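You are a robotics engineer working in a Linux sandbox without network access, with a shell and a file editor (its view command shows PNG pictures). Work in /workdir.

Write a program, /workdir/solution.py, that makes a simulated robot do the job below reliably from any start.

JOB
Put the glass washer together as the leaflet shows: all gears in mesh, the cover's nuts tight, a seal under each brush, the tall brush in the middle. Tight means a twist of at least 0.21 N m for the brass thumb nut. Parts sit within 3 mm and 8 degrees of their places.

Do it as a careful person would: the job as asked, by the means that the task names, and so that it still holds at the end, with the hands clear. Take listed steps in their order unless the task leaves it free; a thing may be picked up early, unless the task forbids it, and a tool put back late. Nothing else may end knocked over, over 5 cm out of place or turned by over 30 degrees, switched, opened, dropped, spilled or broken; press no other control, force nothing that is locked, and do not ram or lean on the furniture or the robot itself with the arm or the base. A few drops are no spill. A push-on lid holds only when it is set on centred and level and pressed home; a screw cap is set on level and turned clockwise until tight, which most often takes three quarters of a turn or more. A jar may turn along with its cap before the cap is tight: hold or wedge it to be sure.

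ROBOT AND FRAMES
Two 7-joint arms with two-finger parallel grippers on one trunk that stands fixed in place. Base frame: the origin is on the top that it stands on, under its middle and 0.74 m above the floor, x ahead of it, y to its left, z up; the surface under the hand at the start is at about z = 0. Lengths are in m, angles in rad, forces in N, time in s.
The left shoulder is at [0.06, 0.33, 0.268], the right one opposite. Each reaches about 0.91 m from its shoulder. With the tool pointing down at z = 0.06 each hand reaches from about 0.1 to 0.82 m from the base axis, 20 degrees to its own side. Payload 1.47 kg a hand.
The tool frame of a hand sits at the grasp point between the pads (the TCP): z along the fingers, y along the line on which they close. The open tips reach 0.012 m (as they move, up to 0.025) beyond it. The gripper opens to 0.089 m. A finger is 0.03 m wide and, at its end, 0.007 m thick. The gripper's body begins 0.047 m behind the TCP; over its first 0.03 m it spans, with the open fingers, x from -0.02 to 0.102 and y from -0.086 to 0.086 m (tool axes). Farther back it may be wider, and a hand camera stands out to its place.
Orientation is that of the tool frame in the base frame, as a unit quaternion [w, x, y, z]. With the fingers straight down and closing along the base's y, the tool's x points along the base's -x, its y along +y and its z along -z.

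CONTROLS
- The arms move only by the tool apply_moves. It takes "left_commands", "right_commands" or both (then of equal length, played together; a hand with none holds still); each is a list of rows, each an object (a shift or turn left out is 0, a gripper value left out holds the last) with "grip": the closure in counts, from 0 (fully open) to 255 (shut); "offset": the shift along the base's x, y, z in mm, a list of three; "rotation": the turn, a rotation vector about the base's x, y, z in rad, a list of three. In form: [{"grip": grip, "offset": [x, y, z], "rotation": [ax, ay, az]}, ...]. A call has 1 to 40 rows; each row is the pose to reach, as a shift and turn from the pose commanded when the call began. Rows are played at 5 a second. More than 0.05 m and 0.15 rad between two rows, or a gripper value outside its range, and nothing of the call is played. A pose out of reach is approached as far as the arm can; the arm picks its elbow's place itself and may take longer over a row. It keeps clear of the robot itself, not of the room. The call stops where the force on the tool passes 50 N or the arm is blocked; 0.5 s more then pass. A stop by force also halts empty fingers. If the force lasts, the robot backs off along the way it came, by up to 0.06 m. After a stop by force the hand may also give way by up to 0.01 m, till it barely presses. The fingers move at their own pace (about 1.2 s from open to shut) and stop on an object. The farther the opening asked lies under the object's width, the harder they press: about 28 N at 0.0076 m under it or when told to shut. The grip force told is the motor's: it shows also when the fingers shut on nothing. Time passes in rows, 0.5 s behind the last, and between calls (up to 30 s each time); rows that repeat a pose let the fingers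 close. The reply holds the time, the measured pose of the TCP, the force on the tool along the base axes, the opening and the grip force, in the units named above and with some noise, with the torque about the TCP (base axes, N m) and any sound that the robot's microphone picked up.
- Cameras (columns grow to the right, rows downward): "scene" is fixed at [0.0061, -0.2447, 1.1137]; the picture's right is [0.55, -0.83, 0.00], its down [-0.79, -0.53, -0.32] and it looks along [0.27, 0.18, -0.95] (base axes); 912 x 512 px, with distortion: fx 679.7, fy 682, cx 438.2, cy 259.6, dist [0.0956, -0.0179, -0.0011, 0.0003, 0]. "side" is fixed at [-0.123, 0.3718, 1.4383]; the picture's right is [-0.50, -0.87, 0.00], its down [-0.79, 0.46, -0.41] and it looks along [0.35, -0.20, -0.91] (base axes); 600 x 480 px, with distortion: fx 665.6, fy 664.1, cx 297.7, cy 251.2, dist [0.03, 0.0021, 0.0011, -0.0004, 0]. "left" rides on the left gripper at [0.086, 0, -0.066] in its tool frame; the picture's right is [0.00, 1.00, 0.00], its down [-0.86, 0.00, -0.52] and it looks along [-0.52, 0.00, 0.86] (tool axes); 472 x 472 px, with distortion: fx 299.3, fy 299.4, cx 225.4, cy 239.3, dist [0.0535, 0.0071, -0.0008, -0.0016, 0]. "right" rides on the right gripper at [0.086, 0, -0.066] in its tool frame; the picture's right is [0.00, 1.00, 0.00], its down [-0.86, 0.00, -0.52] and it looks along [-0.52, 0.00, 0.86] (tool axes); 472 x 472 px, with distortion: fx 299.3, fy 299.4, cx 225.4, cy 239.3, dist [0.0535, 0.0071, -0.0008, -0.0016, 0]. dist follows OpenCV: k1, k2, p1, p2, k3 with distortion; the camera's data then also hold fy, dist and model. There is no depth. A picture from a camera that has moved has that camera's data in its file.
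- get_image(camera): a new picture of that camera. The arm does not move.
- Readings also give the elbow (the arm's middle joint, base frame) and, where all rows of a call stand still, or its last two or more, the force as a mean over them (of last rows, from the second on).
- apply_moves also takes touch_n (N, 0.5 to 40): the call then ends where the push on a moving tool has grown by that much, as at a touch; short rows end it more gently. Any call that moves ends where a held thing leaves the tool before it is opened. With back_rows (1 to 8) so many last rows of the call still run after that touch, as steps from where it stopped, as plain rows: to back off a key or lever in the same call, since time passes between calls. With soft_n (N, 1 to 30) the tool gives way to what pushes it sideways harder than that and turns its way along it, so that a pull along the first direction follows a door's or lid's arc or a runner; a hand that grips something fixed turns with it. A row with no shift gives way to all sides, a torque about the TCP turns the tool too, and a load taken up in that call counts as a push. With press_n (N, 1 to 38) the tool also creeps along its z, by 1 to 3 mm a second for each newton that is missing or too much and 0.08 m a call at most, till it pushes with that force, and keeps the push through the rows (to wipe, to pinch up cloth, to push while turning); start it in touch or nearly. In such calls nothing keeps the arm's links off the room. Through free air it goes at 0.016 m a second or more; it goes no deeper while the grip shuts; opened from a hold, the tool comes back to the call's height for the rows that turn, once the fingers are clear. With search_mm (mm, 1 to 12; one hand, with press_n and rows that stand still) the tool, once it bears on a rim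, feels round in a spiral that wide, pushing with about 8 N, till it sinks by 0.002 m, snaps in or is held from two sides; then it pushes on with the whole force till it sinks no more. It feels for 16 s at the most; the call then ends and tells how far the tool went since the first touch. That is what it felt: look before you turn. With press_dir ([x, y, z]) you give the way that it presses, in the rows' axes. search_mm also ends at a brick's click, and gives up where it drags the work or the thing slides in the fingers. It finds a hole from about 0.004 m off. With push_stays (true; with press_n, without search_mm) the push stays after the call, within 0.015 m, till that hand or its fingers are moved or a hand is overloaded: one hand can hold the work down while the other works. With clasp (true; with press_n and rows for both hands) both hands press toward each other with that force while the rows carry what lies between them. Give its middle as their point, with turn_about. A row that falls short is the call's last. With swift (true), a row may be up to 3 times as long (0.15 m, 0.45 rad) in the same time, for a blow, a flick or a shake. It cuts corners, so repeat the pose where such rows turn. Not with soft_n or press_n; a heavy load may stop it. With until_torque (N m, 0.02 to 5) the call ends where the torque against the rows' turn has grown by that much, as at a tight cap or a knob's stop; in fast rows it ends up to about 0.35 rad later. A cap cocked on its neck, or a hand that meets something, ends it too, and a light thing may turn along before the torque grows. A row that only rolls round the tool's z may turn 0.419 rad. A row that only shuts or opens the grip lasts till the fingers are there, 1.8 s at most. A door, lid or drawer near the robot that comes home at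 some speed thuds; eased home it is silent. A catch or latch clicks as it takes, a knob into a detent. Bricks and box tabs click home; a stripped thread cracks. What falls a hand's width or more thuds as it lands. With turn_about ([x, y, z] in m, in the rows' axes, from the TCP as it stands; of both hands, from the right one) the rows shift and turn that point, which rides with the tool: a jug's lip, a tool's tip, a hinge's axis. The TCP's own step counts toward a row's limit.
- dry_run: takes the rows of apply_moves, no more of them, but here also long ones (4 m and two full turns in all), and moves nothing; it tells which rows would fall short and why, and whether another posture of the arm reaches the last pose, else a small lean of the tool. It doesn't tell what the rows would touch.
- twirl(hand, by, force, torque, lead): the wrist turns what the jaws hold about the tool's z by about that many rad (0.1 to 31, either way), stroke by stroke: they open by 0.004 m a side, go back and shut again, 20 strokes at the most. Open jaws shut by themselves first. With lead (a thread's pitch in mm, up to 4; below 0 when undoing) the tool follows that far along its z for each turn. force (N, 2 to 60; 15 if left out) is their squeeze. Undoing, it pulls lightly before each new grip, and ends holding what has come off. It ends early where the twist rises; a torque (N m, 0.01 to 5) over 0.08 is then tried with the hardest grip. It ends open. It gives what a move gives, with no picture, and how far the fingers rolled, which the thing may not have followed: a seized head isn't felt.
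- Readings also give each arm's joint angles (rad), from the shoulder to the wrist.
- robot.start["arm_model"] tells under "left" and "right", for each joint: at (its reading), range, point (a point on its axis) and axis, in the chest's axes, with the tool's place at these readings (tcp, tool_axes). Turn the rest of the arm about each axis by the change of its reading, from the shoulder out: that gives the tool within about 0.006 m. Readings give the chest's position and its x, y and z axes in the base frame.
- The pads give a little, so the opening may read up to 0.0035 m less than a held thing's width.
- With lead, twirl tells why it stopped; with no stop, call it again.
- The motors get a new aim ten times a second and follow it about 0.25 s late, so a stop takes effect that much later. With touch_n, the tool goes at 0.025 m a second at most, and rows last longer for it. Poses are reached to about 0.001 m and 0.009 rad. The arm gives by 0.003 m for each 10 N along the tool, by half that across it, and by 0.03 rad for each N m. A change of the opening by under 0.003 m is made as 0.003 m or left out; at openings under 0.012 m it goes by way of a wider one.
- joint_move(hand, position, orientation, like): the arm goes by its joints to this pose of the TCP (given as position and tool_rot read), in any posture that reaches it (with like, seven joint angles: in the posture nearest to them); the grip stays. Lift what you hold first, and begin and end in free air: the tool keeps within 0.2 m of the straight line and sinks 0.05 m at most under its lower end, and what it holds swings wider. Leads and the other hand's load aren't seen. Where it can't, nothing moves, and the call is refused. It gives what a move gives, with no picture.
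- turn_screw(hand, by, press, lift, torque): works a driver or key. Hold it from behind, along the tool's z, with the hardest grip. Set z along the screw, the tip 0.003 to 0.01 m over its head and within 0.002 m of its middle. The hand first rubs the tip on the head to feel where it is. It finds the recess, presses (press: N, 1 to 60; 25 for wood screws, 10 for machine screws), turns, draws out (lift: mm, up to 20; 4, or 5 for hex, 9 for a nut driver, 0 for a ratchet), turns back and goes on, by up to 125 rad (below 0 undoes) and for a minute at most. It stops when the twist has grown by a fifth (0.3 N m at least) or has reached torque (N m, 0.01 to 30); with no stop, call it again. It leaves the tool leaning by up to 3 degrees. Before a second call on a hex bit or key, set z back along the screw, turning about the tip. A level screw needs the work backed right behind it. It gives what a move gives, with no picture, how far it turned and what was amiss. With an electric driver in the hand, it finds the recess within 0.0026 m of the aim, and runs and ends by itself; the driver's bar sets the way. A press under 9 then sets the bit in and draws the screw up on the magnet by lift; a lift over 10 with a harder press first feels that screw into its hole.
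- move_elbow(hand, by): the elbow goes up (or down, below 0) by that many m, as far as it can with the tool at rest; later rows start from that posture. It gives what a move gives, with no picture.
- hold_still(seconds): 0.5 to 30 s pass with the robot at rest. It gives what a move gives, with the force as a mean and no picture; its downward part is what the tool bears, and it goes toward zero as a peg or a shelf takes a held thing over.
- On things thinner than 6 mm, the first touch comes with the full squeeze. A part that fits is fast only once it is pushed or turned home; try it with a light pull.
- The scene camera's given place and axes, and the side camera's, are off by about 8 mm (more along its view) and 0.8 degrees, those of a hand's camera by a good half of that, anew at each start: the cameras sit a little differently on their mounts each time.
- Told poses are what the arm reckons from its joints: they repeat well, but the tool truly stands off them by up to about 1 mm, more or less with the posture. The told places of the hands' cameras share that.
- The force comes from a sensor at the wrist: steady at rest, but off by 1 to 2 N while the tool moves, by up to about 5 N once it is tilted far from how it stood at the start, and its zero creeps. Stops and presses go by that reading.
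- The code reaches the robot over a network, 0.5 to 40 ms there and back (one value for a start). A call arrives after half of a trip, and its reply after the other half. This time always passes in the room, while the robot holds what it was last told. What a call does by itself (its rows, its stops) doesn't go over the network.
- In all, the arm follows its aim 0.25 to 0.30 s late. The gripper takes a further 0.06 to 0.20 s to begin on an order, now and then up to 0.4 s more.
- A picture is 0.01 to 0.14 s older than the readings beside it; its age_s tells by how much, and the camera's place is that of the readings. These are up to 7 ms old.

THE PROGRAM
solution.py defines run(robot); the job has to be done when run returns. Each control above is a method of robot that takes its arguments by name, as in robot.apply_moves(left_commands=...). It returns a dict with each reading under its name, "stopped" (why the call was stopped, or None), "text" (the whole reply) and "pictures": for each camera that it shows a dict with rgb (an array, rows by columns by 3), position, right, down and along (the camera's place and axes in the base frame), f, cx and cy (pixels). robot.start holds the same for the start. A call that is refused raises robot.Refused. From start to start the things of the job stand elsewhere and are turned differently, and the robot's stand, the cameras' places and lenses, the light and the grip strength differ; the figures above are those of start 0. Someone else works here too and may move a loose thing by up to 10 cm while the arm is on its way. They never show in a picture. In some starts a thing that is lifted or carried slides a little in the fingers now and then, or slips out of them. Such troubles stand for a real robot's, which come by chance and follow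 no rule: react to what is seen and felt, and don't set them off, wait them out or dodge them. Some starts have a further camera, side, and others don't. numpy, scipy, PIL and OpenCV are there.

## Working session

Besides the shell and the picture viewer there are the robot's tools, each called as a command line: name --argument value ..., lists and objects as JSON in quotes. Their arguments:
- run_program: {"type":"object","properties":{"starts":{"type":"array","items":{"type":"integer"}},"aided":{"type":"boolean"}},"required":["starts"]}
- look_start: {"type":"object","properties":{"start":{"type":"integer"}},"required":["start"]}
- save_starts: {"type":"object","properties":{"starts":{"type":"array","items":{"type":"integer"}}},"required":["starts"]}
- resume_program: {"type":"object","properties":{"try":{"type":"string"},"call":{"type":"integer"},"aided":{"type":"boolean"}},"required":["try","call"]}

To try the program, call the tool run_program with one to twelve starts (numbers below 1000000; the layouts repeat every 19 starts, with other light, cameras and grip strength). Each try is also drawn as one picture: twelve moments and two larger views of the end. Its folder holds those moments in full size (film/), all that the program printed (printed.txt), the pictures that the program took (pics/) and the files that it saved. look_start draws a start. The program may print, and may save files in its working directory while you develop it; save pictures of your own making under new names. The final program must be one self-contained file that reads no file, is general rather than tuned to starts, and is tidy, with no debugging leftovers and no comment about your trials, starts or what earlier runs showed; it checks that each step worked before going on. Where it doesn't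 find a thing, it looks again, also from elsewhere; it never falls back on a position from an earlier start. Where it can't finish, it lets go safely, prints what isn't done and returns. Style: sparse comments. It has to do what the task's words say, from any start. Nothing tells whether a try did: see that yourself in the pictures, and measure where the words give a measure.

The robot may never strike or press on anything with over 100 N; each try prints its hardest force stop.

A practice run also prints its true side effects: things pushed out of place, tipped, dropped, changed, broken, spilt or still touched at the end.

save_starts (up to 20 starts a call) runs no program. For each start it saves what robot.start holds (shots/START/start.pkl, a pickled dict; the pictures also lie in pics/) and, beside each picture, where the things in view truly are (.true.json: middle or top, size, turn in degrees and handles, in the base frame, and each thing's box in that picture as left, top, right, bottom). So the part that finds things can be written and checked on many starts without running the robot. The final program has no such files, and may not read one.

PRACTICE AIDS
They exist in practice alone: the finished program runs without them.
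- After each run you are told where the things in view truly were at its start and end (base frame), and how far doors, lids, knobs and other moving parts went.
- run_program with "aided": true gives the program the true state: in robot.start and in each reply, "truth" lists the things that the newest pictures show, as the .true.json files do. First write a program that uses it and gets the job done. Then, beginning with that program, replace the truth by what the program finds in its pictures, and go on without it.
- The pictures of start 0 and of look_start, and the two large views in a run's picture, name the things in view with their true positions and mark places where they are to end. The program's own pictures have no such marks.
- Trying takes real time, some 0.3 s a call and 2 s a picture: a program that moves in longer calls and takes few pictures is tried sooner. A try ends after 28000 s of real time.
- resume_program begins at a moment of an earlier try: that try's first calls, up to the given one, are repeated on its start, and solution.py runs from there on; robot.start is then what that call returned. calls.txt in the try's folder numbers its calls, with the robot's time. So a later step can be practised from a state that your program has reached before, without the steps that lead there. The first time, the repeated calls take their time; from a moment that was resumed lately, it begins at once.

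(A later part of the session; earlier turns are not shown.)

run_program --starts '[200,201,202,203,204,205,206,207,208,213,215,218]' --aided true

```text
start 200: the program ran to its end; ended at 2184 s after 1105 calls; force stops 0; side effects: none; picture: runs/028_start200/film.png
truly, at the start (base frame, m): glass washer base middle [0.243, 0.067, 0.044], turned 21.0 degrees; gear cover middle [0.366, 0.371, 0.016], turned -90.0 degrees; orange drive pinion middle [0.279, -0.326, 0.013], turned -91.0 degrees; white brush gear middle [0.192, -0.139, 0.048], turned -91.0 degrees; shaft seal middle [0.352, -0.124, 0.01], turned -91.0 degrees; short brush middle [0.221, 0.499, 0.06], turned 98.0 degrees; white brush gear middle [0.19, -0.232, 0.048], turned -91.0 degrees; shaft seal middle [0.351, -0.179, 0.01], turned -91.0 degrees; short brush middle [0.206, 0.371, 0.06], turned -90.0 degrees; white brush gear middle [0.189, -0.325, 0.048], turned -91.0 degrees; shaft seal middle [0.35, -0.234, 0.01], turned -91.0 degrees; short brush middle [0.206, 0.279, 0.06], turned -90.0 degrees; white brush gear middle [0.282, -0.14, 0.048], turned -91.0 degrees; shaft seal middle [0.35, -0.289, 0.01], turned -91.0 degrees; short brush middle [0.422, -0.135, 0.06], turned -91.0 degrees; white brush gear middle [0.28, -0.233, 0.048], turned -91.0 degrees
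truly, at the end (base frame, m): glass washer base middle [0.243, 0.067, 0.044], turned 21.0 degrees; gear cover middle [0.243, 0.066, 0.079], turned -159.0 degrees; orange drive pinion middle [0.312, 0.136, 0.058], turned 163.0 degrees; white brush gear middle [0.19, 0.091, 0.093], turned -33.0 degrees; shaft seal middle [0.355, -0.13, 0.01], turned -84.0 degrees; short brush middle [0.221, 0.499, 0.06], turned 98.0 degrees; white brush gear middle [0.243, 0.067, 0.093], turned -64.0 degrees; shaft seal middle [0.35, -0.177, 0.01], turned -90.0 degrees; short brush middle [0.206, 0.371, 0.06], turned -90.0 degrees; white brush gear middle [0.219, 0.014, 0.093], turned -122.0 degrees; shaft seal middle [0.35, -0.234, 0.01], turned -91.0 degrees; short brush middle [0.206, 0.279, 0.06], turned -90.0 degrees; white brush gear middle [0.297, -0.043, 0.043], turned -86.0 degrees; shaft seal middle [0.35, -0.289, 0.01], turned -91.0 degrees; short brush middle [0.422, -0.135, 0.06], turned -92.0 degrees; white brush gear middle [0.267, 0.12, 0.093], turned -27.0 degrees
0 the pinion is not where it was seen
0 X pinion
1 the gear slipped out of the hand
1 X gear
3 X gear
5 no gear stands ready
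5 the left arm fell short
5 the left arm fell short
5 X gear
5 the gear slipped out of the hand
8 X nut
sim 2184 s, real 5825 s, cpu 1146 s

start 201: the program ran to its end; ended at 3235 s after 1796 calls; force stops 0; side effects: none; picture: runs/028_start201/film.png
truly, at the start (base frame, m): glass washer base middle [0.366, 0.013, 0.044], turned -90.0 degrees; gear cover middle [0.398, 0.358, 0.016], turned -81.0 degrees; orange drive pinion middle [0.327, -0.374, 0.013], turned -89.0 degrees; white brush gear middle [0.232, -0.191, 0.048], turned -89.0 degrees; shaft seal middle [0.392, -0.17, 0.01], turned -89.0 degrees; short brush middle [0.204, 0.399, 0.06], turned -157.0 degrees; white brush gear middle [0.235, -0.284, 0.048], turned -89.0 degrees; shaft seal middle [0.393, -0.225, 0.01], turned -89.0 degrees; short brush middle [0.24, 0.333, 0.06], turned -81.0 degrees; white brush gear middle [0.221, -0.476, 0.043], turned 134.0 degrees; shaft seal middle [0.395, -0.28, 0.01], turned -89.0 degrees; short brush middle [0.254, 0.242, 0.06], turned -81.0 degrees; white brush gear middle [0.322, -0.188, 0.048], turned -89.0 degrees; shaft seal middle [0.396, -0.335, 0.01], turned -89.0 degrees; short brush middle [0.462, -0.178, 0.06], turned -89.0 degrees; white brush gear middle [0.325, -0.281, 0.048], turned -89.0 degrees
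truly, at the end (base frame, m): glass washer base middle [0.366, 0.013, 0.044], turned -90.0 degrees; gear cover middle [0.367, 0.012, 0.079], turned -90.0 degrees; orange drive pinion middle [0.327, -0.375, 0.013], turned -89.0 degrees; white brush gear middle [0.325, 0.053, 0.093], turned -31.0 degrees; shaft seal middle [0.37, -0.125, 0.011], turned 118.0 degrees; short brush middle [0.44, 0.273, 0.06], turned 124.0 degrees; white brush gear middle [0.366, 0.013, 0.093], turned -17.0 degrees; shaft seal middle [0.408, 0.054, 0.078], turned -28.0 degrees; short brush middle [0.325, 0.054, 0.138], turned 90.0 degrees; white brush gear middle [0.407, -0.028, 0.093], turned 153.0 degrees; shaft seal middle [0.367, 0.013, 0.094], turned -26.0 degrees; short brush middle [0.407, -0.028, 0.138], turned 158.0 degrees; white brush gear middle [0.326, -0.028, 0.093], turned -60.0 degrees; short brush middle [0.326, -0.028, 0.134], turned -87.0 degrees; white brush gear middle [0.407, 0.054, 0.093], turned -30.0 degrees; shaft seal middle [0.326, 0.054, 0.078], turned -60.0 degrees
6 the cover slipped out of the hand
6 the cover slipped out of the hand
12 the hand met something at the seal
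13 X seal
13 the hand met something at the seal
13 the fingers missed the seal
13 no seal stands ready
13 no seal stands ready
14 X short brush
14 the short brush does not go on
16 X short brush
16 the short brush slipped out of the hand
16 the hand met something at the short brush
16 no short brush stands ready
17 no short brush stands ready
17 no short brush stands ready
17 the hand met something at the short brush
17 no short brush stands ready
17 the short brush is not where it was seen
18 X tall brush
sim 3235 s, real 6906 s, cpu 1538 s

start 202: the program ran to its end; ended at 2223 s after 1299 calls; force stops 0; side effects: none; picture: runs/028_start202/film.png
truly, at the start (base frame, m): glass washer base middle [0.31, 0.113, 0.044], turned 169.0 degrees; gear cover middle [0.386, 0.416, 0.016], turned -90.0 degrees; orange drive pinion middle [0.313, -0.281, 0.013], turned -90.0 degrees; white brush gear middle [0.224, -0.094, 0.048], turned -90.0 degrees; shaft seal middle [0.385, -0.078, 0.01], turned -90.0 degrees; short brush middle [0.144, 0.493, 0.055], turned -10.0 degrees; white brush gear middle [0.224, -0.187, 0.048], turned -90.0 degrees; shaft seal middle [0.384, -0.133, 0.01], turned -90.0 degrees; short brush middle [0.226, 0.415, 0.06], turned -90.0 degrees; white brush gear middle [0.229, -0.373, 0.043], turned 47.0 degrees; shaft seal middle [0.384, -0.188, 0.01], turned -90.0 degrees; short brush middle [0.226, 0.323, 0.06], turned -90.0 degrees; white brush gear middle [0.314, -0.095, 0.048], turned -90.0 degrees; shaft seal middle [0.383, -0.243, 0.01], turned -90.0 degrees; short brush middle [0.455, -0.089, 0.06], turned -90.0 degrees; white brush gear middle [0.314, -0.188, 0.048], turned -90.0 degrees
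truly, at the end (base frame, m): glass washer base middle [0.31, 0.113, 0.044], turned 169.0 degrees; gear cover middle [0.31, 0.112, 0.079], turned 169.0 degrees; orange drive pinion middle [0.313, -0.281, 0.013], turned -90.0 degrees; white brush gear middle [0.358, 0.145, 0.093], turned -100.0 degrees; shaft seal middle [0.359, 0.145, 0.078], turned 139.0 degrees; short brush middle [0.358, 0.145, 0.138], turned -18.0 degrees; white brush gear middle [0.31, 0.113, 0.093], turned -59.0 degrees; shaft seal middle [0.342, 0.065, 0.078], turned -89.0 degrees; short brush middle [0.262, 0.081, 0.138], turned -161.0 degrees; white brush gear middle [0.278, 0.161, 0.093], turned -71.0 degrees; shaft seal middle [0.31, 0.113, 0.094], turned -64.0 degrees; short brush middle [0.342, 0.065, 0.138], turned 169.0 degrees; white brush gear middle [0.342, 0.065, 0.093], turned -70.0 degrees; shaft seal middle [0.262, 0.081, 0.078], turned -50.0 degrees; short brush middle [0.278, 0.161, 0.138], turned 127.0 degrees; white brush gear middle [0.262, 0.081, 0.093], turned -67.0 degrees
1 the gear is not where it was seen
13 X seal
14 X short brush
14 the hand met something at the short brush
16 X short brush
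17 no short brush stands ready
17 the hand met something at the short brush
17 X short brush
18 X tall brush
18 the hand met something at the tall brush
18 the hand met something at the tall brush
18 the hand met something at the tall brush
18 the hand met something at the tall brush
sim 2223 s, real 5624 s, cpu 1043 s

start 203: the program crashed; ended at 814 s after 428 calls; force stops 0; side effects: gw gear2 is still touched; pressed on wall passage with the arm or base; picture: runs/028_start203/film.png
truly, at the start (base frame, m): glass washer base middle [0.248, 0.125, 0.044], turned 14.0 degrees; gear cover middle [0.357, 0.43, 0.016], turned -87.0 degrees; orange drive pinion middle [0.272, -0.279, 0.013], turned -88.0 degrees; white brush gear middle [0.174, -0.097, 0.048], turned -88.0 degrees; shaft seal middle [0.333, -0.073, 0.01], turned -88.0 degrees; short brush middle [0.154, 0.506, 0.06], turned -110.0 degrees; white brush gear middle [0.178, -0.19, 0.048], turned -88.0 degrees; shaft seal middle [0.336, -0.128, 0.01], turned -88.0 degrees; short brush middle [0.197, 0.421, 0.06], turned -87.0 degrees; white brush gear middle [0.182, -0.283, 0.048], turned -88.0 degrees; shaft seal middle [0.338, -0.183, 0.01], turned -88.0 degrees; short brush middle [0.202, 0.329, 0.06], turned -87.0 degrees; white brush gear middle [0.264, -0.093, 0.048], turned -88.0 degrees; shaft seal middle [0.34, -0.238, 0.01], turned -88.0 degrees; short brush middle [0.403, -0.08, 0.06], turned -88.0 degrees; white brush gear middle [0.268, -0.186, 0.048], turned -88.0 degrees
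truly, at the end (base frame, m): glass washer base middle [0.248, 0.125, 0.044], turned 14.0 degrees; gear cover middle [0.357, 0.43, 0.016], turned -87.0 degrees; orange drive pinion middle [0.325, 0.187, 0.058], turned -23.0 degrees; white brush gear middle [0.19, -0.018, 0.049], turned -71.0 degrees; shaft seal middle [0.333, -0.073, 0.01], turned -88.0 degrees; short brush middle [0.154, 0.506, 0.06], turned -110.0 degrees; white brush gear middle [0.278, 0.175, 0.093], turned -35.0 degrees; shaft seal middle [0.336, -0.128, 0.01], turned -88.0 degrees; short brush middle [0.197, 0.421, 0.06], turned -87.0 degrees; white brush gear middle [0.213, -0.234, 0.109], turned 84.0 degrees; shaft seal middle [0.338, -0.183, 0.01], turned -88.0 degrees; short brush middle [0.202, 0.329, 0.06], turned -87.0 degrees; white brush gear middle [0.264, -0.093, 0.048], turned -88.0 degrees; shaft seal middle [0.34, -0.238, 0.01], turned -88.0 degrees; short brush middle [0.403, -0.08, 0.06], turned -88.0 degrees; white brush gear middle [0.248, 0.126, 0.093], turned -46.0 degrees
down
    arm.travel(raised(tool, 40), dip=40, step=6, touch_n=6)
    ~~~~~~~~~~^^^^^^^^^^^^^^^^^^^^^^^^^^^^^^^^^^^^^^^^^^^^^
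  File "solution.py", line 1102, in travel
    self.line(goal, gap=gap, **descent)
    ~~~~~~~~~^^^^^^^^^^^^^^^^^^^^^^^^^^
  File "solution.py", line 1033, in line
    return self.follow([nudged(self.aim, np.r_[shift, 1000 * swing] * k / count) for k in range(1, count + 1)],
           ~~~~~~~~~~~^^^^^^^^^^^^^^^^^^^^^^^^^^^^^^^^^^^^^^^^^^^^^^^^^^^^^^^^^^^^^^^^^^^^^^^^^^^^^^^^^^^^^^^^^
                       **options)
                       ^^^^^^^^^^
  File "solution.py", line 1021, in follow
    stopped = self.command('apply_moves', **{f'{self.name}_commands': rows}, **options)
  File "solution.py", line 1008, in command
    raise Trouble(stopped)
<run_path>.Trouble: stopped in row 1 (right hand): the arm was blocked (forearm on something outside); the commanded pose is now the measured one

During handling of the above exception, another exception occurred:

Traceback (most recent call last):
  File "solution.py", line 1729, in run
    try: _run(robot)
         ~~~~^^^^^^^
  File "solution.py", line 1775, in _run
    if attempt == 4: job.let_go()
                     ~~~~~~~~~~^^
  File "solution.py", line 1633, in let_go
    self.set_down(arm)
    ~~~~~~~~~~~~~^^^^^
  File "solution.py", line 1626, in set_down
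    arm.travel(raised(tool, 40), dip=40, step=6, touch_n=6)
    ~~~~~~~~~~^^^^^^^^^^^^^^^^^^^^^^^^^^^^^^^^^^^^^^^^^^^^^
  File "solution.py", line 1102, in travel
    self.line(goal, gap=gap, **descent)
    ~~~~~~~~~^^^^^^^^^^^^^^^^^^^^^^^^^^
  File "solution.py", line 1033, in line
    return self.follow([nudged(self.aim, np.r_[shift, 1000 * swing] * k / count) for k in range(1, count + 1)],
           ~~~~~~~~~~~^^^^^^^^^^^^^^^^^^^^^^^^^^^^^^^^^^^^^^^^^^^^^^^^^^^^^^^^^^^^^^^^^^^^^^^^^^^^^^^^^^^^^^^^^
  File "solution.py", line 1021, in follow
    stopped = self.command('apply_moves', **{f'{self.name}_commands': rows}, **options)
  File "solution.py", line 1008, in command
    raise Trouble(stopped)
<run_path>.Trouble: stopped in row 1 (right hand): the arm was blocked (forearm on something outside); the commanded pose is now the measured one

start 204: the program ran to its end; ended at 1218 s after 660 calls; force stops 0; side effects: none; picture: runs/028_start204/film.png
truly, at the start (base frame, m): glass washer base middle [0.293, 0.147, 0.044], turned -91.0 degrees; gear cover middle [0.366, 0.478, 0.016], turned -90.0 degrees; orange drive pinion middle [0.28, -0.234, 0.013], turned -90.0 degrees; white brush gear middle [0.19, -0.048, 0.048], turned -90.0 degrees; shaft seal middle [0.35, -0.031, 0.01], turned -90.0 degrees; white brush gear middle [0.19, -0.141, 0.048], turned -90.0 degrees; shaft seal middle [0.35, -0.086, 0.01], turned -90.0 degrees; short brush middle [0.206, 0.478, 0.06], turned -90.0 degrees; white brush gear middle [0.19, -0.234, 0.048], turned -90.0 degrees; shaft seal middle [0.35, -0.141, 0.01], turned -90.0 degrees; short brush middle [0.206, 0.386, 0.06], turned -90.0 degrees; white brush gear middle [0.28, -0.048, 0.048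], turned -90.0 degrees; shaft seal middle [0.35, -0.196, 0.01], turned -90.0 degrees; short brush middle [0.42, -0.041, 0.06], turned -90.0 degrees; white brush gear middle [0.28, -0.141, 0.048], turned -90.0 degrees; shaft seal middle [0.35, -0.251, 0.01], turned -90.0 degrees
truly, at the end (base frame, m): glass washer base middle [0.293, 0.147, 0.044], turned -91.0 degrees; gear cover middle [0.294, 0.147, 0.079], turned -91.0 degrees; orange drive pinion middle [0.332, 0.057, 0.058], turned -83.0 degrees; white brush gear middle [0.253, 0.189, 0.093], turned -55.0 degrees; shaft seal middle [0.359, -0.058, 0.01], turned -94.0 degrees; short brush middle [0.017, 0.455, 0.055], turned -100.0 degrees; white brush gear middle [0.293, 0.147, 0.093], turned -56.0 degrees; shaft seal middle [0.351, -0.085, 0.01], turned -91.0 degrees; short brush middle [0.206, 0.478, 0.06], turned -90.0 degrees; white brush gear middle [0.335, 0.187, 0.093], turned 7.0 degrees; shaft seal middle [0.35, -0.141, 0.01], turned -90.0 degrees; short brush middle [0.206, 0.386, 0.06], turned -90.0 degrees; white brush gear middle [0.251, 0.107, 0.093], turned 35.0 degrees; shaft seal middle [0.35, -0.196, 0.01], turned -90.0 degrees; short brush middle [0.42, -0.041, 0.06], turned -90.0 degrees; white brush gear middle [0.333, 0.105, 0.093], turned -50.0 degrees
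0 X pinion
0 the hand met something at the pinion
0 the hand met something at the pinion
1 X gear
3 X gear
4 the gear is not where it was seen
5 X gear
8 X nut
sim 1218 s, real 2999 s, cpu 440 s

start 205: the program ran to its end; ended at 1350 s after 705 calls; force stops 0; side effects: none; picture: runs/028_start205/film.png
truly, at the start (base frame, m): glass washer base middle [0.233, 0.019, 0.044], turned -176.0 degrees; gear cover middle [0.36, 0.308, 0.016], turned -95.0 degrees; orange drive pinion middle [0.29, -0.371, 0.013], turned -86.0 degrees; white brush gear middle [0.189, -0.191, 0.048], turned -86.0 degrees; shaft seal middle [0.347, -0.163, 0.01], turned -86.0 degrees; short brush middle [0.165, 0.419, 0.06], turned 84.0 degrees; white brush gear middle [0.195, -0.284, 0.048], turned -86.0 degrees; shaft seal middle [0.351, -0.218, 0.01], turned -86.0 degrees; short brush middle [0.201, 0.322, 0.06], turned -95.0 degrees; white brush gear middle [0.138, -0.483, 0.043], turned -62.0 degrees; shaft seal middle [0.354, -0.273, 0.01], turned -86.0 degrees; short brush middle [0.193, 0.23, 0.06], turned -95.0 degrees; white brush gear middle [0.278, -0.185, 0.048], turned -86.0 degrees; shaft seal middle [0.358, -0.328, 0.01], turned -86.0 degrees; short brush middle [0.418, -0.169, 0.06], turned -86.0 degrees; white brush gear middle [0.284, -0.278, 0.048], turned -86.0 degrees
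truly, at the end (base frame, m): glass washer base middle [0.233, 0.019, 0.044], turned -176.0 degrees; gear cover middle [0.234, 0.019, 0.079], turned -176.0 degrees; orange drive pinion middle [0.147, -0.028, 0.058], turned 111.0 degrees; white brush gear middle [0.277, -0.019, 0.093], turned -56.0 degrees; shaft seal middle [0.348, -0.164, 0.01], turned -86.0 degrees; short brush middle [0.165, 0.373, 0.05], turned 101.0 degrees; white brush gear middle [0.233, 0.019, 0.093], turned -44.0 degrees; shaft seal middle [0.351, -0.218, 0.01], turned -86.0 degrees; short brush middle [0.203, 0.32, 0.061], turned -94.0 degrees; white brush gear middle [0.055, -0.437, 0.02], turned -120.0 degrees; shaft seal middle [0.354, -0.273, 0.01], turned -86.0 degrees; short brush middle [0.193, 0.23, 0.06], turned -95.0 degrees; white brush gear middle [0.195, -0.025, 0.093], turned -22.0 degrees; shaft seal middle [0.358, -0.328, 0.01], turned -86.0 degrees; short brush middle [0.418, -0.169, 0.06], turned -86.0 degrees; white brush gear middle [0.271, 0.063, 0.093], turned -26.0 degrees
0 X pinion
0 the pinion is not in the hand as it should be
1 X gear
3 X gear
5 the hand met something at the gear
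5 the right arm has no clear way
5 the right arm has no clear way
5 the right arm has no clear way
5 the fingers missed the gear
8 X nut
sim 1350 s, real 3989 s, cpu 629 s

start 206: the program ran to its end; ended at 1952 s after 1141 calls; force stops 0; side effects: none; picture: runs/028_start206/film.png
truly, at the start (base frame, m): glass washer base middle [0.34, -0.075, 0.044], turned -95.0 degrees; gear cover middle [0.415, 0.219, 0.016], turned -90.0 degrees; orange drive pinion middle [0.33, -0.484, 0.013], turned -90.0 degrees; white brush gear middle [0.24, -0.298, 0.048], turned -90.0 degrees; shaft seal middle [0.4, -0.281, 0.01], turned -90.0 degrees; short brush middle [0.09, 0.207, 0.055], turned 55.0 degrees; white brush gear middle [0.24, -0.391, 0.048], turned -90.0 degrees; shaft seal middle [0.4, -0.336, 0.01], turned -90.0 degrees; short brush middle [0.283, 0.283, 0.06], turned 93.0 degrees; white brush gear middle [0.221, -0.585, 0.043], turned -95.0 degrees; shaft seal middle [0.4, -0.391, 0.01], turned -90.0 degrees; short brush middle [0.255, 0.127, 0.06], turned -90.0 degrees; white brush gear middle [0.33, -0.298, 0.048], turned -90.0 degrees; shaft seal middle [0.4, -0.446, 0.01], turned -90.0 degrees; short brush middle [0.47, -0.291, 0.06], turned -90.0 degrees; white brush gear middle [0.33, -0.391, 0.048], turned -90.0 degrees
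truly, at the end (base frame, m): glass washer base middle [0.34, -0.075, 0.044], turned -95.0 degrees; gear cover middle [0.34, -0.076, 0.079], turned -95.0 degrees; orange drive pinion middle [0.33, -0.484, 0.013], turned -90.0 degrees; white brush gear middle [0.303, -0.03, 0.093], turned -28.0 degrees; shaft seal middle [0.303, -0.03, 0.078], turned 166.0 degrees; short brush middle [0.377, -0.119, 0.138], turned 161.0 degrees; white brush gear middle [0.295, -0.112, 0.093], turned -29.0 degrees; shaft seal middle [0.385, -0.037, 0.078], turned -33.0 degrees; short brush middle [0.104, -0.001, 0.025], turned -108.0 degrees; white brush gear middle [0.377, -0.119, 0.093], turned -83.0 degrees; shaft seal middle [0.34, -0.074, 0.094], turned -35.0 degrees; short brush middle [0.005, 0.111, 0.026], turned -150.0 degrees; white brush gear middle [0.384, -0.038, 0.093], turned -29.0 degrees; shaft seal middle [0.377, -0.119, 0.078], turned -88.0 degrees; short brush middle [0.295, -0.112, 0.138], turned 145.0 degrees; white brush gear middle [0.34, -0.075, 0.093], turned -29.0 degrees
1 the fingers missed the gear
5 the short brush is not where it was seen
5 the short brush is not where it was seen
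13 X seal
14 X short brush
16 no short brush stands ready
16 the fingers missed the short brush
16 the right arm has no clear way
16 the right arm has no clear way
16 the right arm has no clear way
17 no short brush stands ready
17 the right arm has no clear way
17 the right arm has no clear way
17 the right arm has no clear way
17 the right arm has no clear way
18 X tall brush
18 no tall brush stands ready
18 no tall brush stands ready
18 no tall brush stands ready
18 no tall brush stands ready
sim 1952 s, real 5065 s, cpu 816 s

start 207: the program ran to its end; ended at 1548 s after 833 calls; force stops 0; side effects: none; picture: runs/028_start207/film.png
truly, at the start (base frame, m): glass washer base middle [0.283, 0.009, 0.044], turned 154.0 degrees; gear cover middle [0.399, 0.32, 0.016], turned -91.0 degrees; orange drive pinion middle [0.33, -0.384, 0.013], turned -90.0 degrees; white brush gear middle [0.24, -0.198, 0.048], turned -90.0 degrees; shaft seal middle [0.4, -0.181, 0.01], turned -90.0 degrees; short brush middle [0.205, 0.422, 0.06], turned 23.0 degrees; white brush gear middle [0.24, -0.291, 0.048], turned -90.0 degrees; shaft seal middle [0.4, -0.236, 0.01], turned -90.0 degrees; short brush middle [0.239, 0.322, 0.06], turned -91.0 degrees; white brush gear middle [0.246, -0.482, 0.043], turned -124.0 degrees; shaft seal middle [0.4, -0.291, 0.01], turned -90.0 degrees; short brush middle [0.238, 0.23, 0.06], turned -91.0 degrees; white brush gear middle [0.33, -0.198, 0.048], turned -90.0 degrees; shaft seal middle [0.4, -0.346, 0.01], turned -90.0 degrees; short brush middle [0.47, -0.191, 0.06], turned -90.0 degrees; white brush gear middle [0.33, -0.291, 0.048], turned -90.0 degrees
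truly, at the end (base frame, m): glass washer base middle [0.283, 0.009, 0.044], turned 154.0 degrees; gear cover middle [0.283, 0.009, 0.079], turned 154.0 degrees; orange drive pinion middle [0.307, -0.126, 0.014], turned -117.0 degrees; white brush gear middle [0.338, 0.028, 0.093], turned -26.0 degrees; shaft seal middle [0.4, -0.181, 0.01], turned -90.0 degrees; short brush middle [0.205, 0.422, 0.06], turned 23.0 degrees; white brush gear middle [0.283, 0.009, 0.093], turned -38.0 degrees; shaft seal middle [0.4, -0.236, 0.01], turned -90.0 degrees; short brush middle [0.239, 0.322, 0.06], turned -91.0 degrees; white brush gear middle [0.228, -0.009, 0.093], turned -91.0 degrees; shaft seal middle [0.4, -0.291, 0.01], turned -90.0 degrees; short brush middle [0.238, 0.23, 0.06], turned -91.0 degrees; white brush gear middle [0.265, 0.064, 0.093], turned 123.0 degrees; shaft seal middle [0.4, -0.346, 0.01], turned -90.0 degrees; short brush middle [0.47, -0.191, 0.06], turned -90.0 degrees; white brush gear middle [0.302, -0.045, 0.093], turned 64.0 degrees
0 X pinion
0 no pinion is within reach
0 no pinion is within reach
0 no pinion is within reach
0 no pinion is within reach
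1 X gear
3 X gear
5 no gear stands ready
5 X gear
8 X nut
sim 1548 s, real 3967 s, cpu 559 s

start 208: the program ran to its end; ended at 2384 s after 1332 calls; force stops 0; side effects: none; picture: runs/028_start208/film.png
truly, at the start (base frame, m): glass washer base middle [0.359, 0.131, 0.044], turned 175.0 degrees; gear cover middle [0.39, 0.458, 0.016], turned -81.0 degrees; orange drive pinion middle [0.356, -0.276, 0.013], turned -88.0 degrees; white brush gear middle [0.258, -0.094, 0.048], turned -88.0 degrees; shaft seal middle [0.418, -0.071, 0.01], turned -88.0 degrees; white brush gear middle [0.262, -0.187, 0.048], turned -88.0 degrees; shaft seal middle [0.42, -0.125, 0.01], turned -88.0 degrees; short brush middle [0.233, 0.432, 0.06], turned -81.0 degrees; white brush gear middle [0.266, -0.28, 0.048], turned -88.0 degrees; shaft seal middle [0.422, -0.18, 0.01], turned -88.0 degrees; short brush middle [0.248, 0.341, 0.06], turned -81.0 degrees; white brush gear middle [0.348, -0.09, 0.048], turned -88.0 degrees; shaft seal middle [0.424, -0.235, 0.01], turned -88.0 degrees; short brush middle [0.488, -0.078, 0.06], turned -88.0 degrees; white brush gear middle [0.352, -0.183, 0.048], turned -88.0 degrees; shaft seal middle [0.426, -0.29, 0.01], turned -88.0 degrees
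truly, at the end (base frame, m): glass washer base middle [0.359, 0.131, 0.044], turned 175.0 degrees; gear cover middle [0.36, 0.13, 0.079], turned 175.0 degrees; orange drive pinion middle [0.356, -0.276, 0.013], turned -88.0 degrees; white brush gear middle [0.404, 0.168, 0.093], turned -95.0 degrees; shaft seal middle [0.405, 0.168, 0.078], turned 147.0 degrees; short brush middle [0.404, 0.168, 0.138], turned -23.0 degrees; white brush gear middle [0.359, 0.131, 0.093], turned -53.0 degrees; shaft seal middle [0.396, 0.087, 0.078], turned -18.0 degrees; short brush middle [0.314, 0.095, 0.138], turned -110.0 degrees; white brush gear middle [0.315, 0.094, 0.093], turned -31.0 degrees; shaft seal middle [0.359, 0.131, 0.094], turned -60.0 degrees; short brush middle [0.396, 0.087, 0.138], turned 154.0 degrees; white brush gear middle [0.322, 0.175, 0.093], turned -65.0 degrees; shaft seal middle [0.315, 0.095, 0.078], turned -40.0 degrees; short brush middle [0.294, 0.022, 0.026], turned 83.0 degrees; white brush gear middle [0.396, 0.086, 0.093], turned -66.0 degrees
6 the cover slipped out of the hand
6 the cover slipped out of the hand
13 X seal
14 X short brush
15 the short brush slipped out of the hand
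16 X short brush
16 the short brush slipped out of the hand
16 the short brush slipped out of the hand
17 no short brush stands ready
17 no short brush stands ready
17 no short brush stands ready
17 no short brush stands ready
17 the fingers missed the short brush
18 X tall brush
18 no tall brush stands ready
18 no tall brush stands ready
18 no tall brush stands ready
18 no tall brush stands ready
sim 2384 s, real 6428 s, cpu 1344 s

start 213: the program ran to its end; ended at 2315 s after 1338 calls; force stops 1, the hardest at 50 N; side effects: none; picture: runs/028_start213/film.png
truly, at the start (base frame, m): glass washer base middle [0.308, 0.003, 0.044], turned -178.0 degrees; gear cover middle [0.364, 0.276, 0.016], turned -89.0 degrees; orange drive pinion middle [0.267, -0.439, 0.013], turned -91.0 degrees; white brush gear middle [0.179, -0.251, 0.048], turned -91.0 degrees; shaft seal middle [0.34, -0.236, 0.01], turned -91.0 degrees; white brush gear middle [0.178, -0.344, 0.048], turned -91.0 degrees; shaft seal middle [0.339, -0.291, 0.01], turned -91.0 degrees; short brush middle [0.204, 0.273, 0.06], turned -89.0 degrees; shaft seal middle [0.338, -0.346, 0.01], turned -91.0 degrees; short brush middle [0.206, 0.181, 0.06], turned -89.0 degrees; white brush gear middle [0.269, -0.253, 0.048], turned -91.0 degrees; shaft seal middle [0.338, -0.401, 0.01], turned -91.0 degrees; short brush middle [0.409, -0.247, 0.06], turned -91.0 degrees; white brush gear middle [0.268, -0.346, 0.048], turned -91.0 degrees; shaft seal middle [0.337, -0.456, 0.01], turned -91.0 degrees; tall brush middle [0.407, -0.447, 0.08], turned -91.0 degrees
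truly, at the end (base frame, m): glass washer base middle [0.308, 0.003, 0.044], turned -178.0 degrees; gear cover middle [0.307, 0.002, 0.079], turned -178.0 degrees; orange drive pinion middle [0.267, -0.439, 0.013], turned -91.0 degrees; short brush middle [0.347, 0.045, 0.138], turned -157.0 degrees; short brush middle [0.265, 0.043, 0.138], turned -162.0 degrees; shaft seal middle [0.308, 0.003, 0.094], turned -26.0 degrees; short brush middle [0.35, -0.037, 0.138], turned -117.0 degrees; short brush middle [0.268, -0.04, 0.138], turned 179.0 degrees; white brush gear middle [0.308, 0.002, 0.093], turned -13.0 degrees; tall brush middle [0.165, -0.282, 0.031], turned -164.0 degrees; brass thumb nut middle [0.409, -0.319, 0.013], turned -91.0 degrees; brass thumb nut middle [0.392, -0.368, 0.018], turned -117.0 degrees; washer gear tray middle [0.293, -0.346, 0.015], turned -91.0 degrees; washer cover tray middle [0.304, 0.275, 0.015], turned -89.0 degrees; glass washer leaflet middle [0.594, 0.245, 0.133], turned -91.0 degrees; blue t-shirt middle [0.428, -0.608, 0.049], its own corners (two of the hem, then the upper outer ends) [[0.547, -0.612, 0.007], [0.404, -0.622, 0.006], [0.544, -0.543, 0.006], [0.502, -0.672, 0.006]], the middle of its top edge [0.292, -0.585, 0.009], 12% lying open
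12 the seal slipped out of the hand
12 stopped in row 2 (right hand): the force on the tool passed 
13 the hand met something at the seal
13 X seal
14 X short brush
16 X short brush
17 X short brush
18 X tall brush
18 the right arm fell short
18 the hand met something at the tall brush
18 the right arm fell short
18 no tall brush stands ready
sim 2315 s, real 5707 s, cpu 995 s

start 215: the program ran to its end; ended at 2316 s after 1242 calls; force stops 0; side effects: none; picture: runs/028_start215/film.png
truly, at the start (base frame, m): glass washer base middle [0.292, 0.15, 0.044], turned -88.0 degrees; gear cover middle [0.391, 0.465, 0.016], turned -88.0 degrees; orange drive pinion middle [0.327, -0.235, 0.013], turned -90.0 degrees; white brush gear middle [0.237, -0.05, 0.048], turned -90.0 degrees; shaft seal middle [0.396, -0.032, 0.01], turned -90.0 degrees; short brush middle [0.212, 0.587, 0.06], turned -5.0 degrees; white brush gear middle [0.237, -0.143, 0.048], turned -90.0 degrees; shaft seal middle [0.397, -0.087, 0.01], turned -90.0 degrees; short brush middle [0.231, 0.46, 0.06], turned -88.0 degrees; white brush gear middle [0.237, -0.236, 0.048], turned -90.0 degrees; shaft seal middle [0.397, -0.142, 0.01], turned -90.0 degrees; short brush middle [0.234, 0.368, 0.06], turned -88.0 degrees; white brush gear middle [0.327, -0.049, 0.048], turned -90.0 degrees; shaft seal middle [0.397, -0.197, 0.01], turned -90.0 degrees; short brush middle [0.467, -0.042, 0.06], turned -90.0 degrees; white brush gear middle [0.327, -0.142, 0.048], turned -90.0 degrees
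truly, at the end (base frame, m): glass washer base middle [0.292, 0.15, 0.044], turned -88.0 degrees; gear cover middle [0.391, 0.466, 0.016], turned -88.0 degrees; orange drive pinion middle [0.336, 0.062, 0.058], turned 100.0 degrees; white brush gear middle [0.332, 0.193, 0.093], turned -87.0 degrees; shaft seal middle [0.396, -0.032, 0.01], turned -90.0 degrees; short brush middle [0.212, 0.587, 0.06], turned -5.0 degrees; white brush gear middle [0.335, 0.111, 0.093], turned -52.0 degrees; shaft seal middle [0.397, -0.087, 0.01], turned -90.0 degrees; short brush middle [0.231, 0.46, 0.06], turned -88.0 degrees; white brush gear middle [0.366, 0.121, 0.08], turned -3.0 degrees; shaft seal middle [0.397, -0.142, 0.01], turned -90.0 degrees; short brush middle [0.234, 0.368, 0.06], turned -88.0 degrees; white brush gear middle [0.25, 0.189, 0.093], turned -86.0 degrees; shaft seal middle [0.397, -0.198, 0.01], turned -90.0 degrees; short brush middle [0.467, -0.042, 0.06], turned -90.0 degrees; white brush gear middle [0.292, 0.15, 0.093], turned -46.0 degrees
0 X pinion
1 X gear
3 X gear
5 no gear stands ready
5 the fingers missed the gear
5 no gear stands ready
5 no gear stands ready
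5 no gear stands ready
6 the cover does not go on
6 the cover does not go on
6 the cover does not go on
6 the cover does not go on
6 the cover does not go on
8 X nut
sim 2316 s, real 6357 s, cpu 1251 s

start 218: the program ran to its end; ended at 1491 s after 793 calls; force stops 0; side effects: none; picture: runs/028_start218/film.png
truly, at the start (base frame, m): glass washer base middle [0.274, 0.153, 0.044], turned 177.0 degrees; gear cover middle [0.415, 0.419, 0.016], turned -90.0 degrees; orange drive pinion middle [0.327, -0.272, 0.013], turned -89.0 degrees; white brush gear middle [0.235, -0.087, 0.048], turned -89.0 degrees; shaft seal middle [0.395, -0.068, 0.01], turned -89.0 degrees; short brush middle [0.114, 0.445, 0.055], turned -137.0 degrees; white brush gear middle [0.236, -0.18, 0.048], turned -89.0 degrees; shaft seal middle [0.395, -0.123, 0.01], turned -89.0 degrees; short brush middle [0.255, 0.419, 0.06], turned -90.0 degrees; white brush gear middle [0.227, -0.385, 0.043], turned -106.0 degrees; shaft seal middle [0.396, -0.178, 0.01], turned -89.0 degrees; short brush middle [0.255, 0.327, 0.06], turned -90.0 degrees; white brush gear middle [0.325, -0.086, 0.048], turned -89.0 degrees; shaft seal middle [0.397, -0.233, 0.01], turned -89.0 degrees; short brush middle [0.465, -0.078, 0.06], turned -89.0 degrees; white brush gear middle [0.326, -0.179, 0.048], turned -89.0 degrees
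truly, at the end (base frame, m): glass washer base middle [0.274, 0.153, 0.044], turned 177.0 degrees; gear cover middle [0.275, 0.153, 0.079], turned 177.0 degrees; orange drive pinion middle [0.182, 0.117, 0.058], turned 50.0 degrees; white brush gear middle [0.317, 0.192, 0.093], turned 154.0 degrees; shaft seal middle [0.395, -0.068, 0.01], turned -89.0 degrees; short brush middle [0.114, 0.445, 0.055], turned -137.0 degrees; white brush gear middle [0.312, 0.11, 0.093], turned -26.0 degrees; shaft seal middle [0.395, -0.123, 0.01], turned -89.0 degrees; short brush middle [0.255, 0.419, 0.06], turned -90.0 degrees; white brush gear middle [0.235, 0.196, 0.093], turned 33.0 degrees; shaft seal middle [0.396, -0.178, 0.01], turned -89.0 degrees; short brush middle [0.255, 0.327, 0.06], turned -90.0 degrees; white brush gear middle [0.231, 0.114, 0.093], turned -52.0 degrees; shaft seal middle [0.397, -0.233, 0.01], turned -89.0 degrees; short brush middle [0.465, -0.078, 0.06], turned -89.0 degrees; white brush gear middle [0.274, 0.153, 0.093], turned -57.0 degrees
0 X pinion
0 the gear slipped out of the hand
1 X gear
3 X gear
5 no gear stands ready
5 X gear
8 X nut
sim 1491 s, real 4181 s, cpu 822 s
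```

```bash
cd /workdir; ls; ls runs | tail -15; wc -l src/*
```

```text
dev
pics
runs
shots
solution.py
src
src_toppled_wip
src_v1
src_v2
src_v3
src_v4
src_v5
src_v6
src_v7
src_v8
start0
027_start133
027_start134
027_start135
028_start200
028_start201
028_start202
028_start203
028_start204
028_start205
028_start206
028_start207
028_start208
028_start213
028_start215
028_start218
  279 src/a_shapes.py
  240 src/b_vision.py
  235 src/c_find.py
   96 src/d_bench.py
  266 src/e_arm.py
  570 src/f_job.py
   45 src/z_debug.py
 1731 total
```

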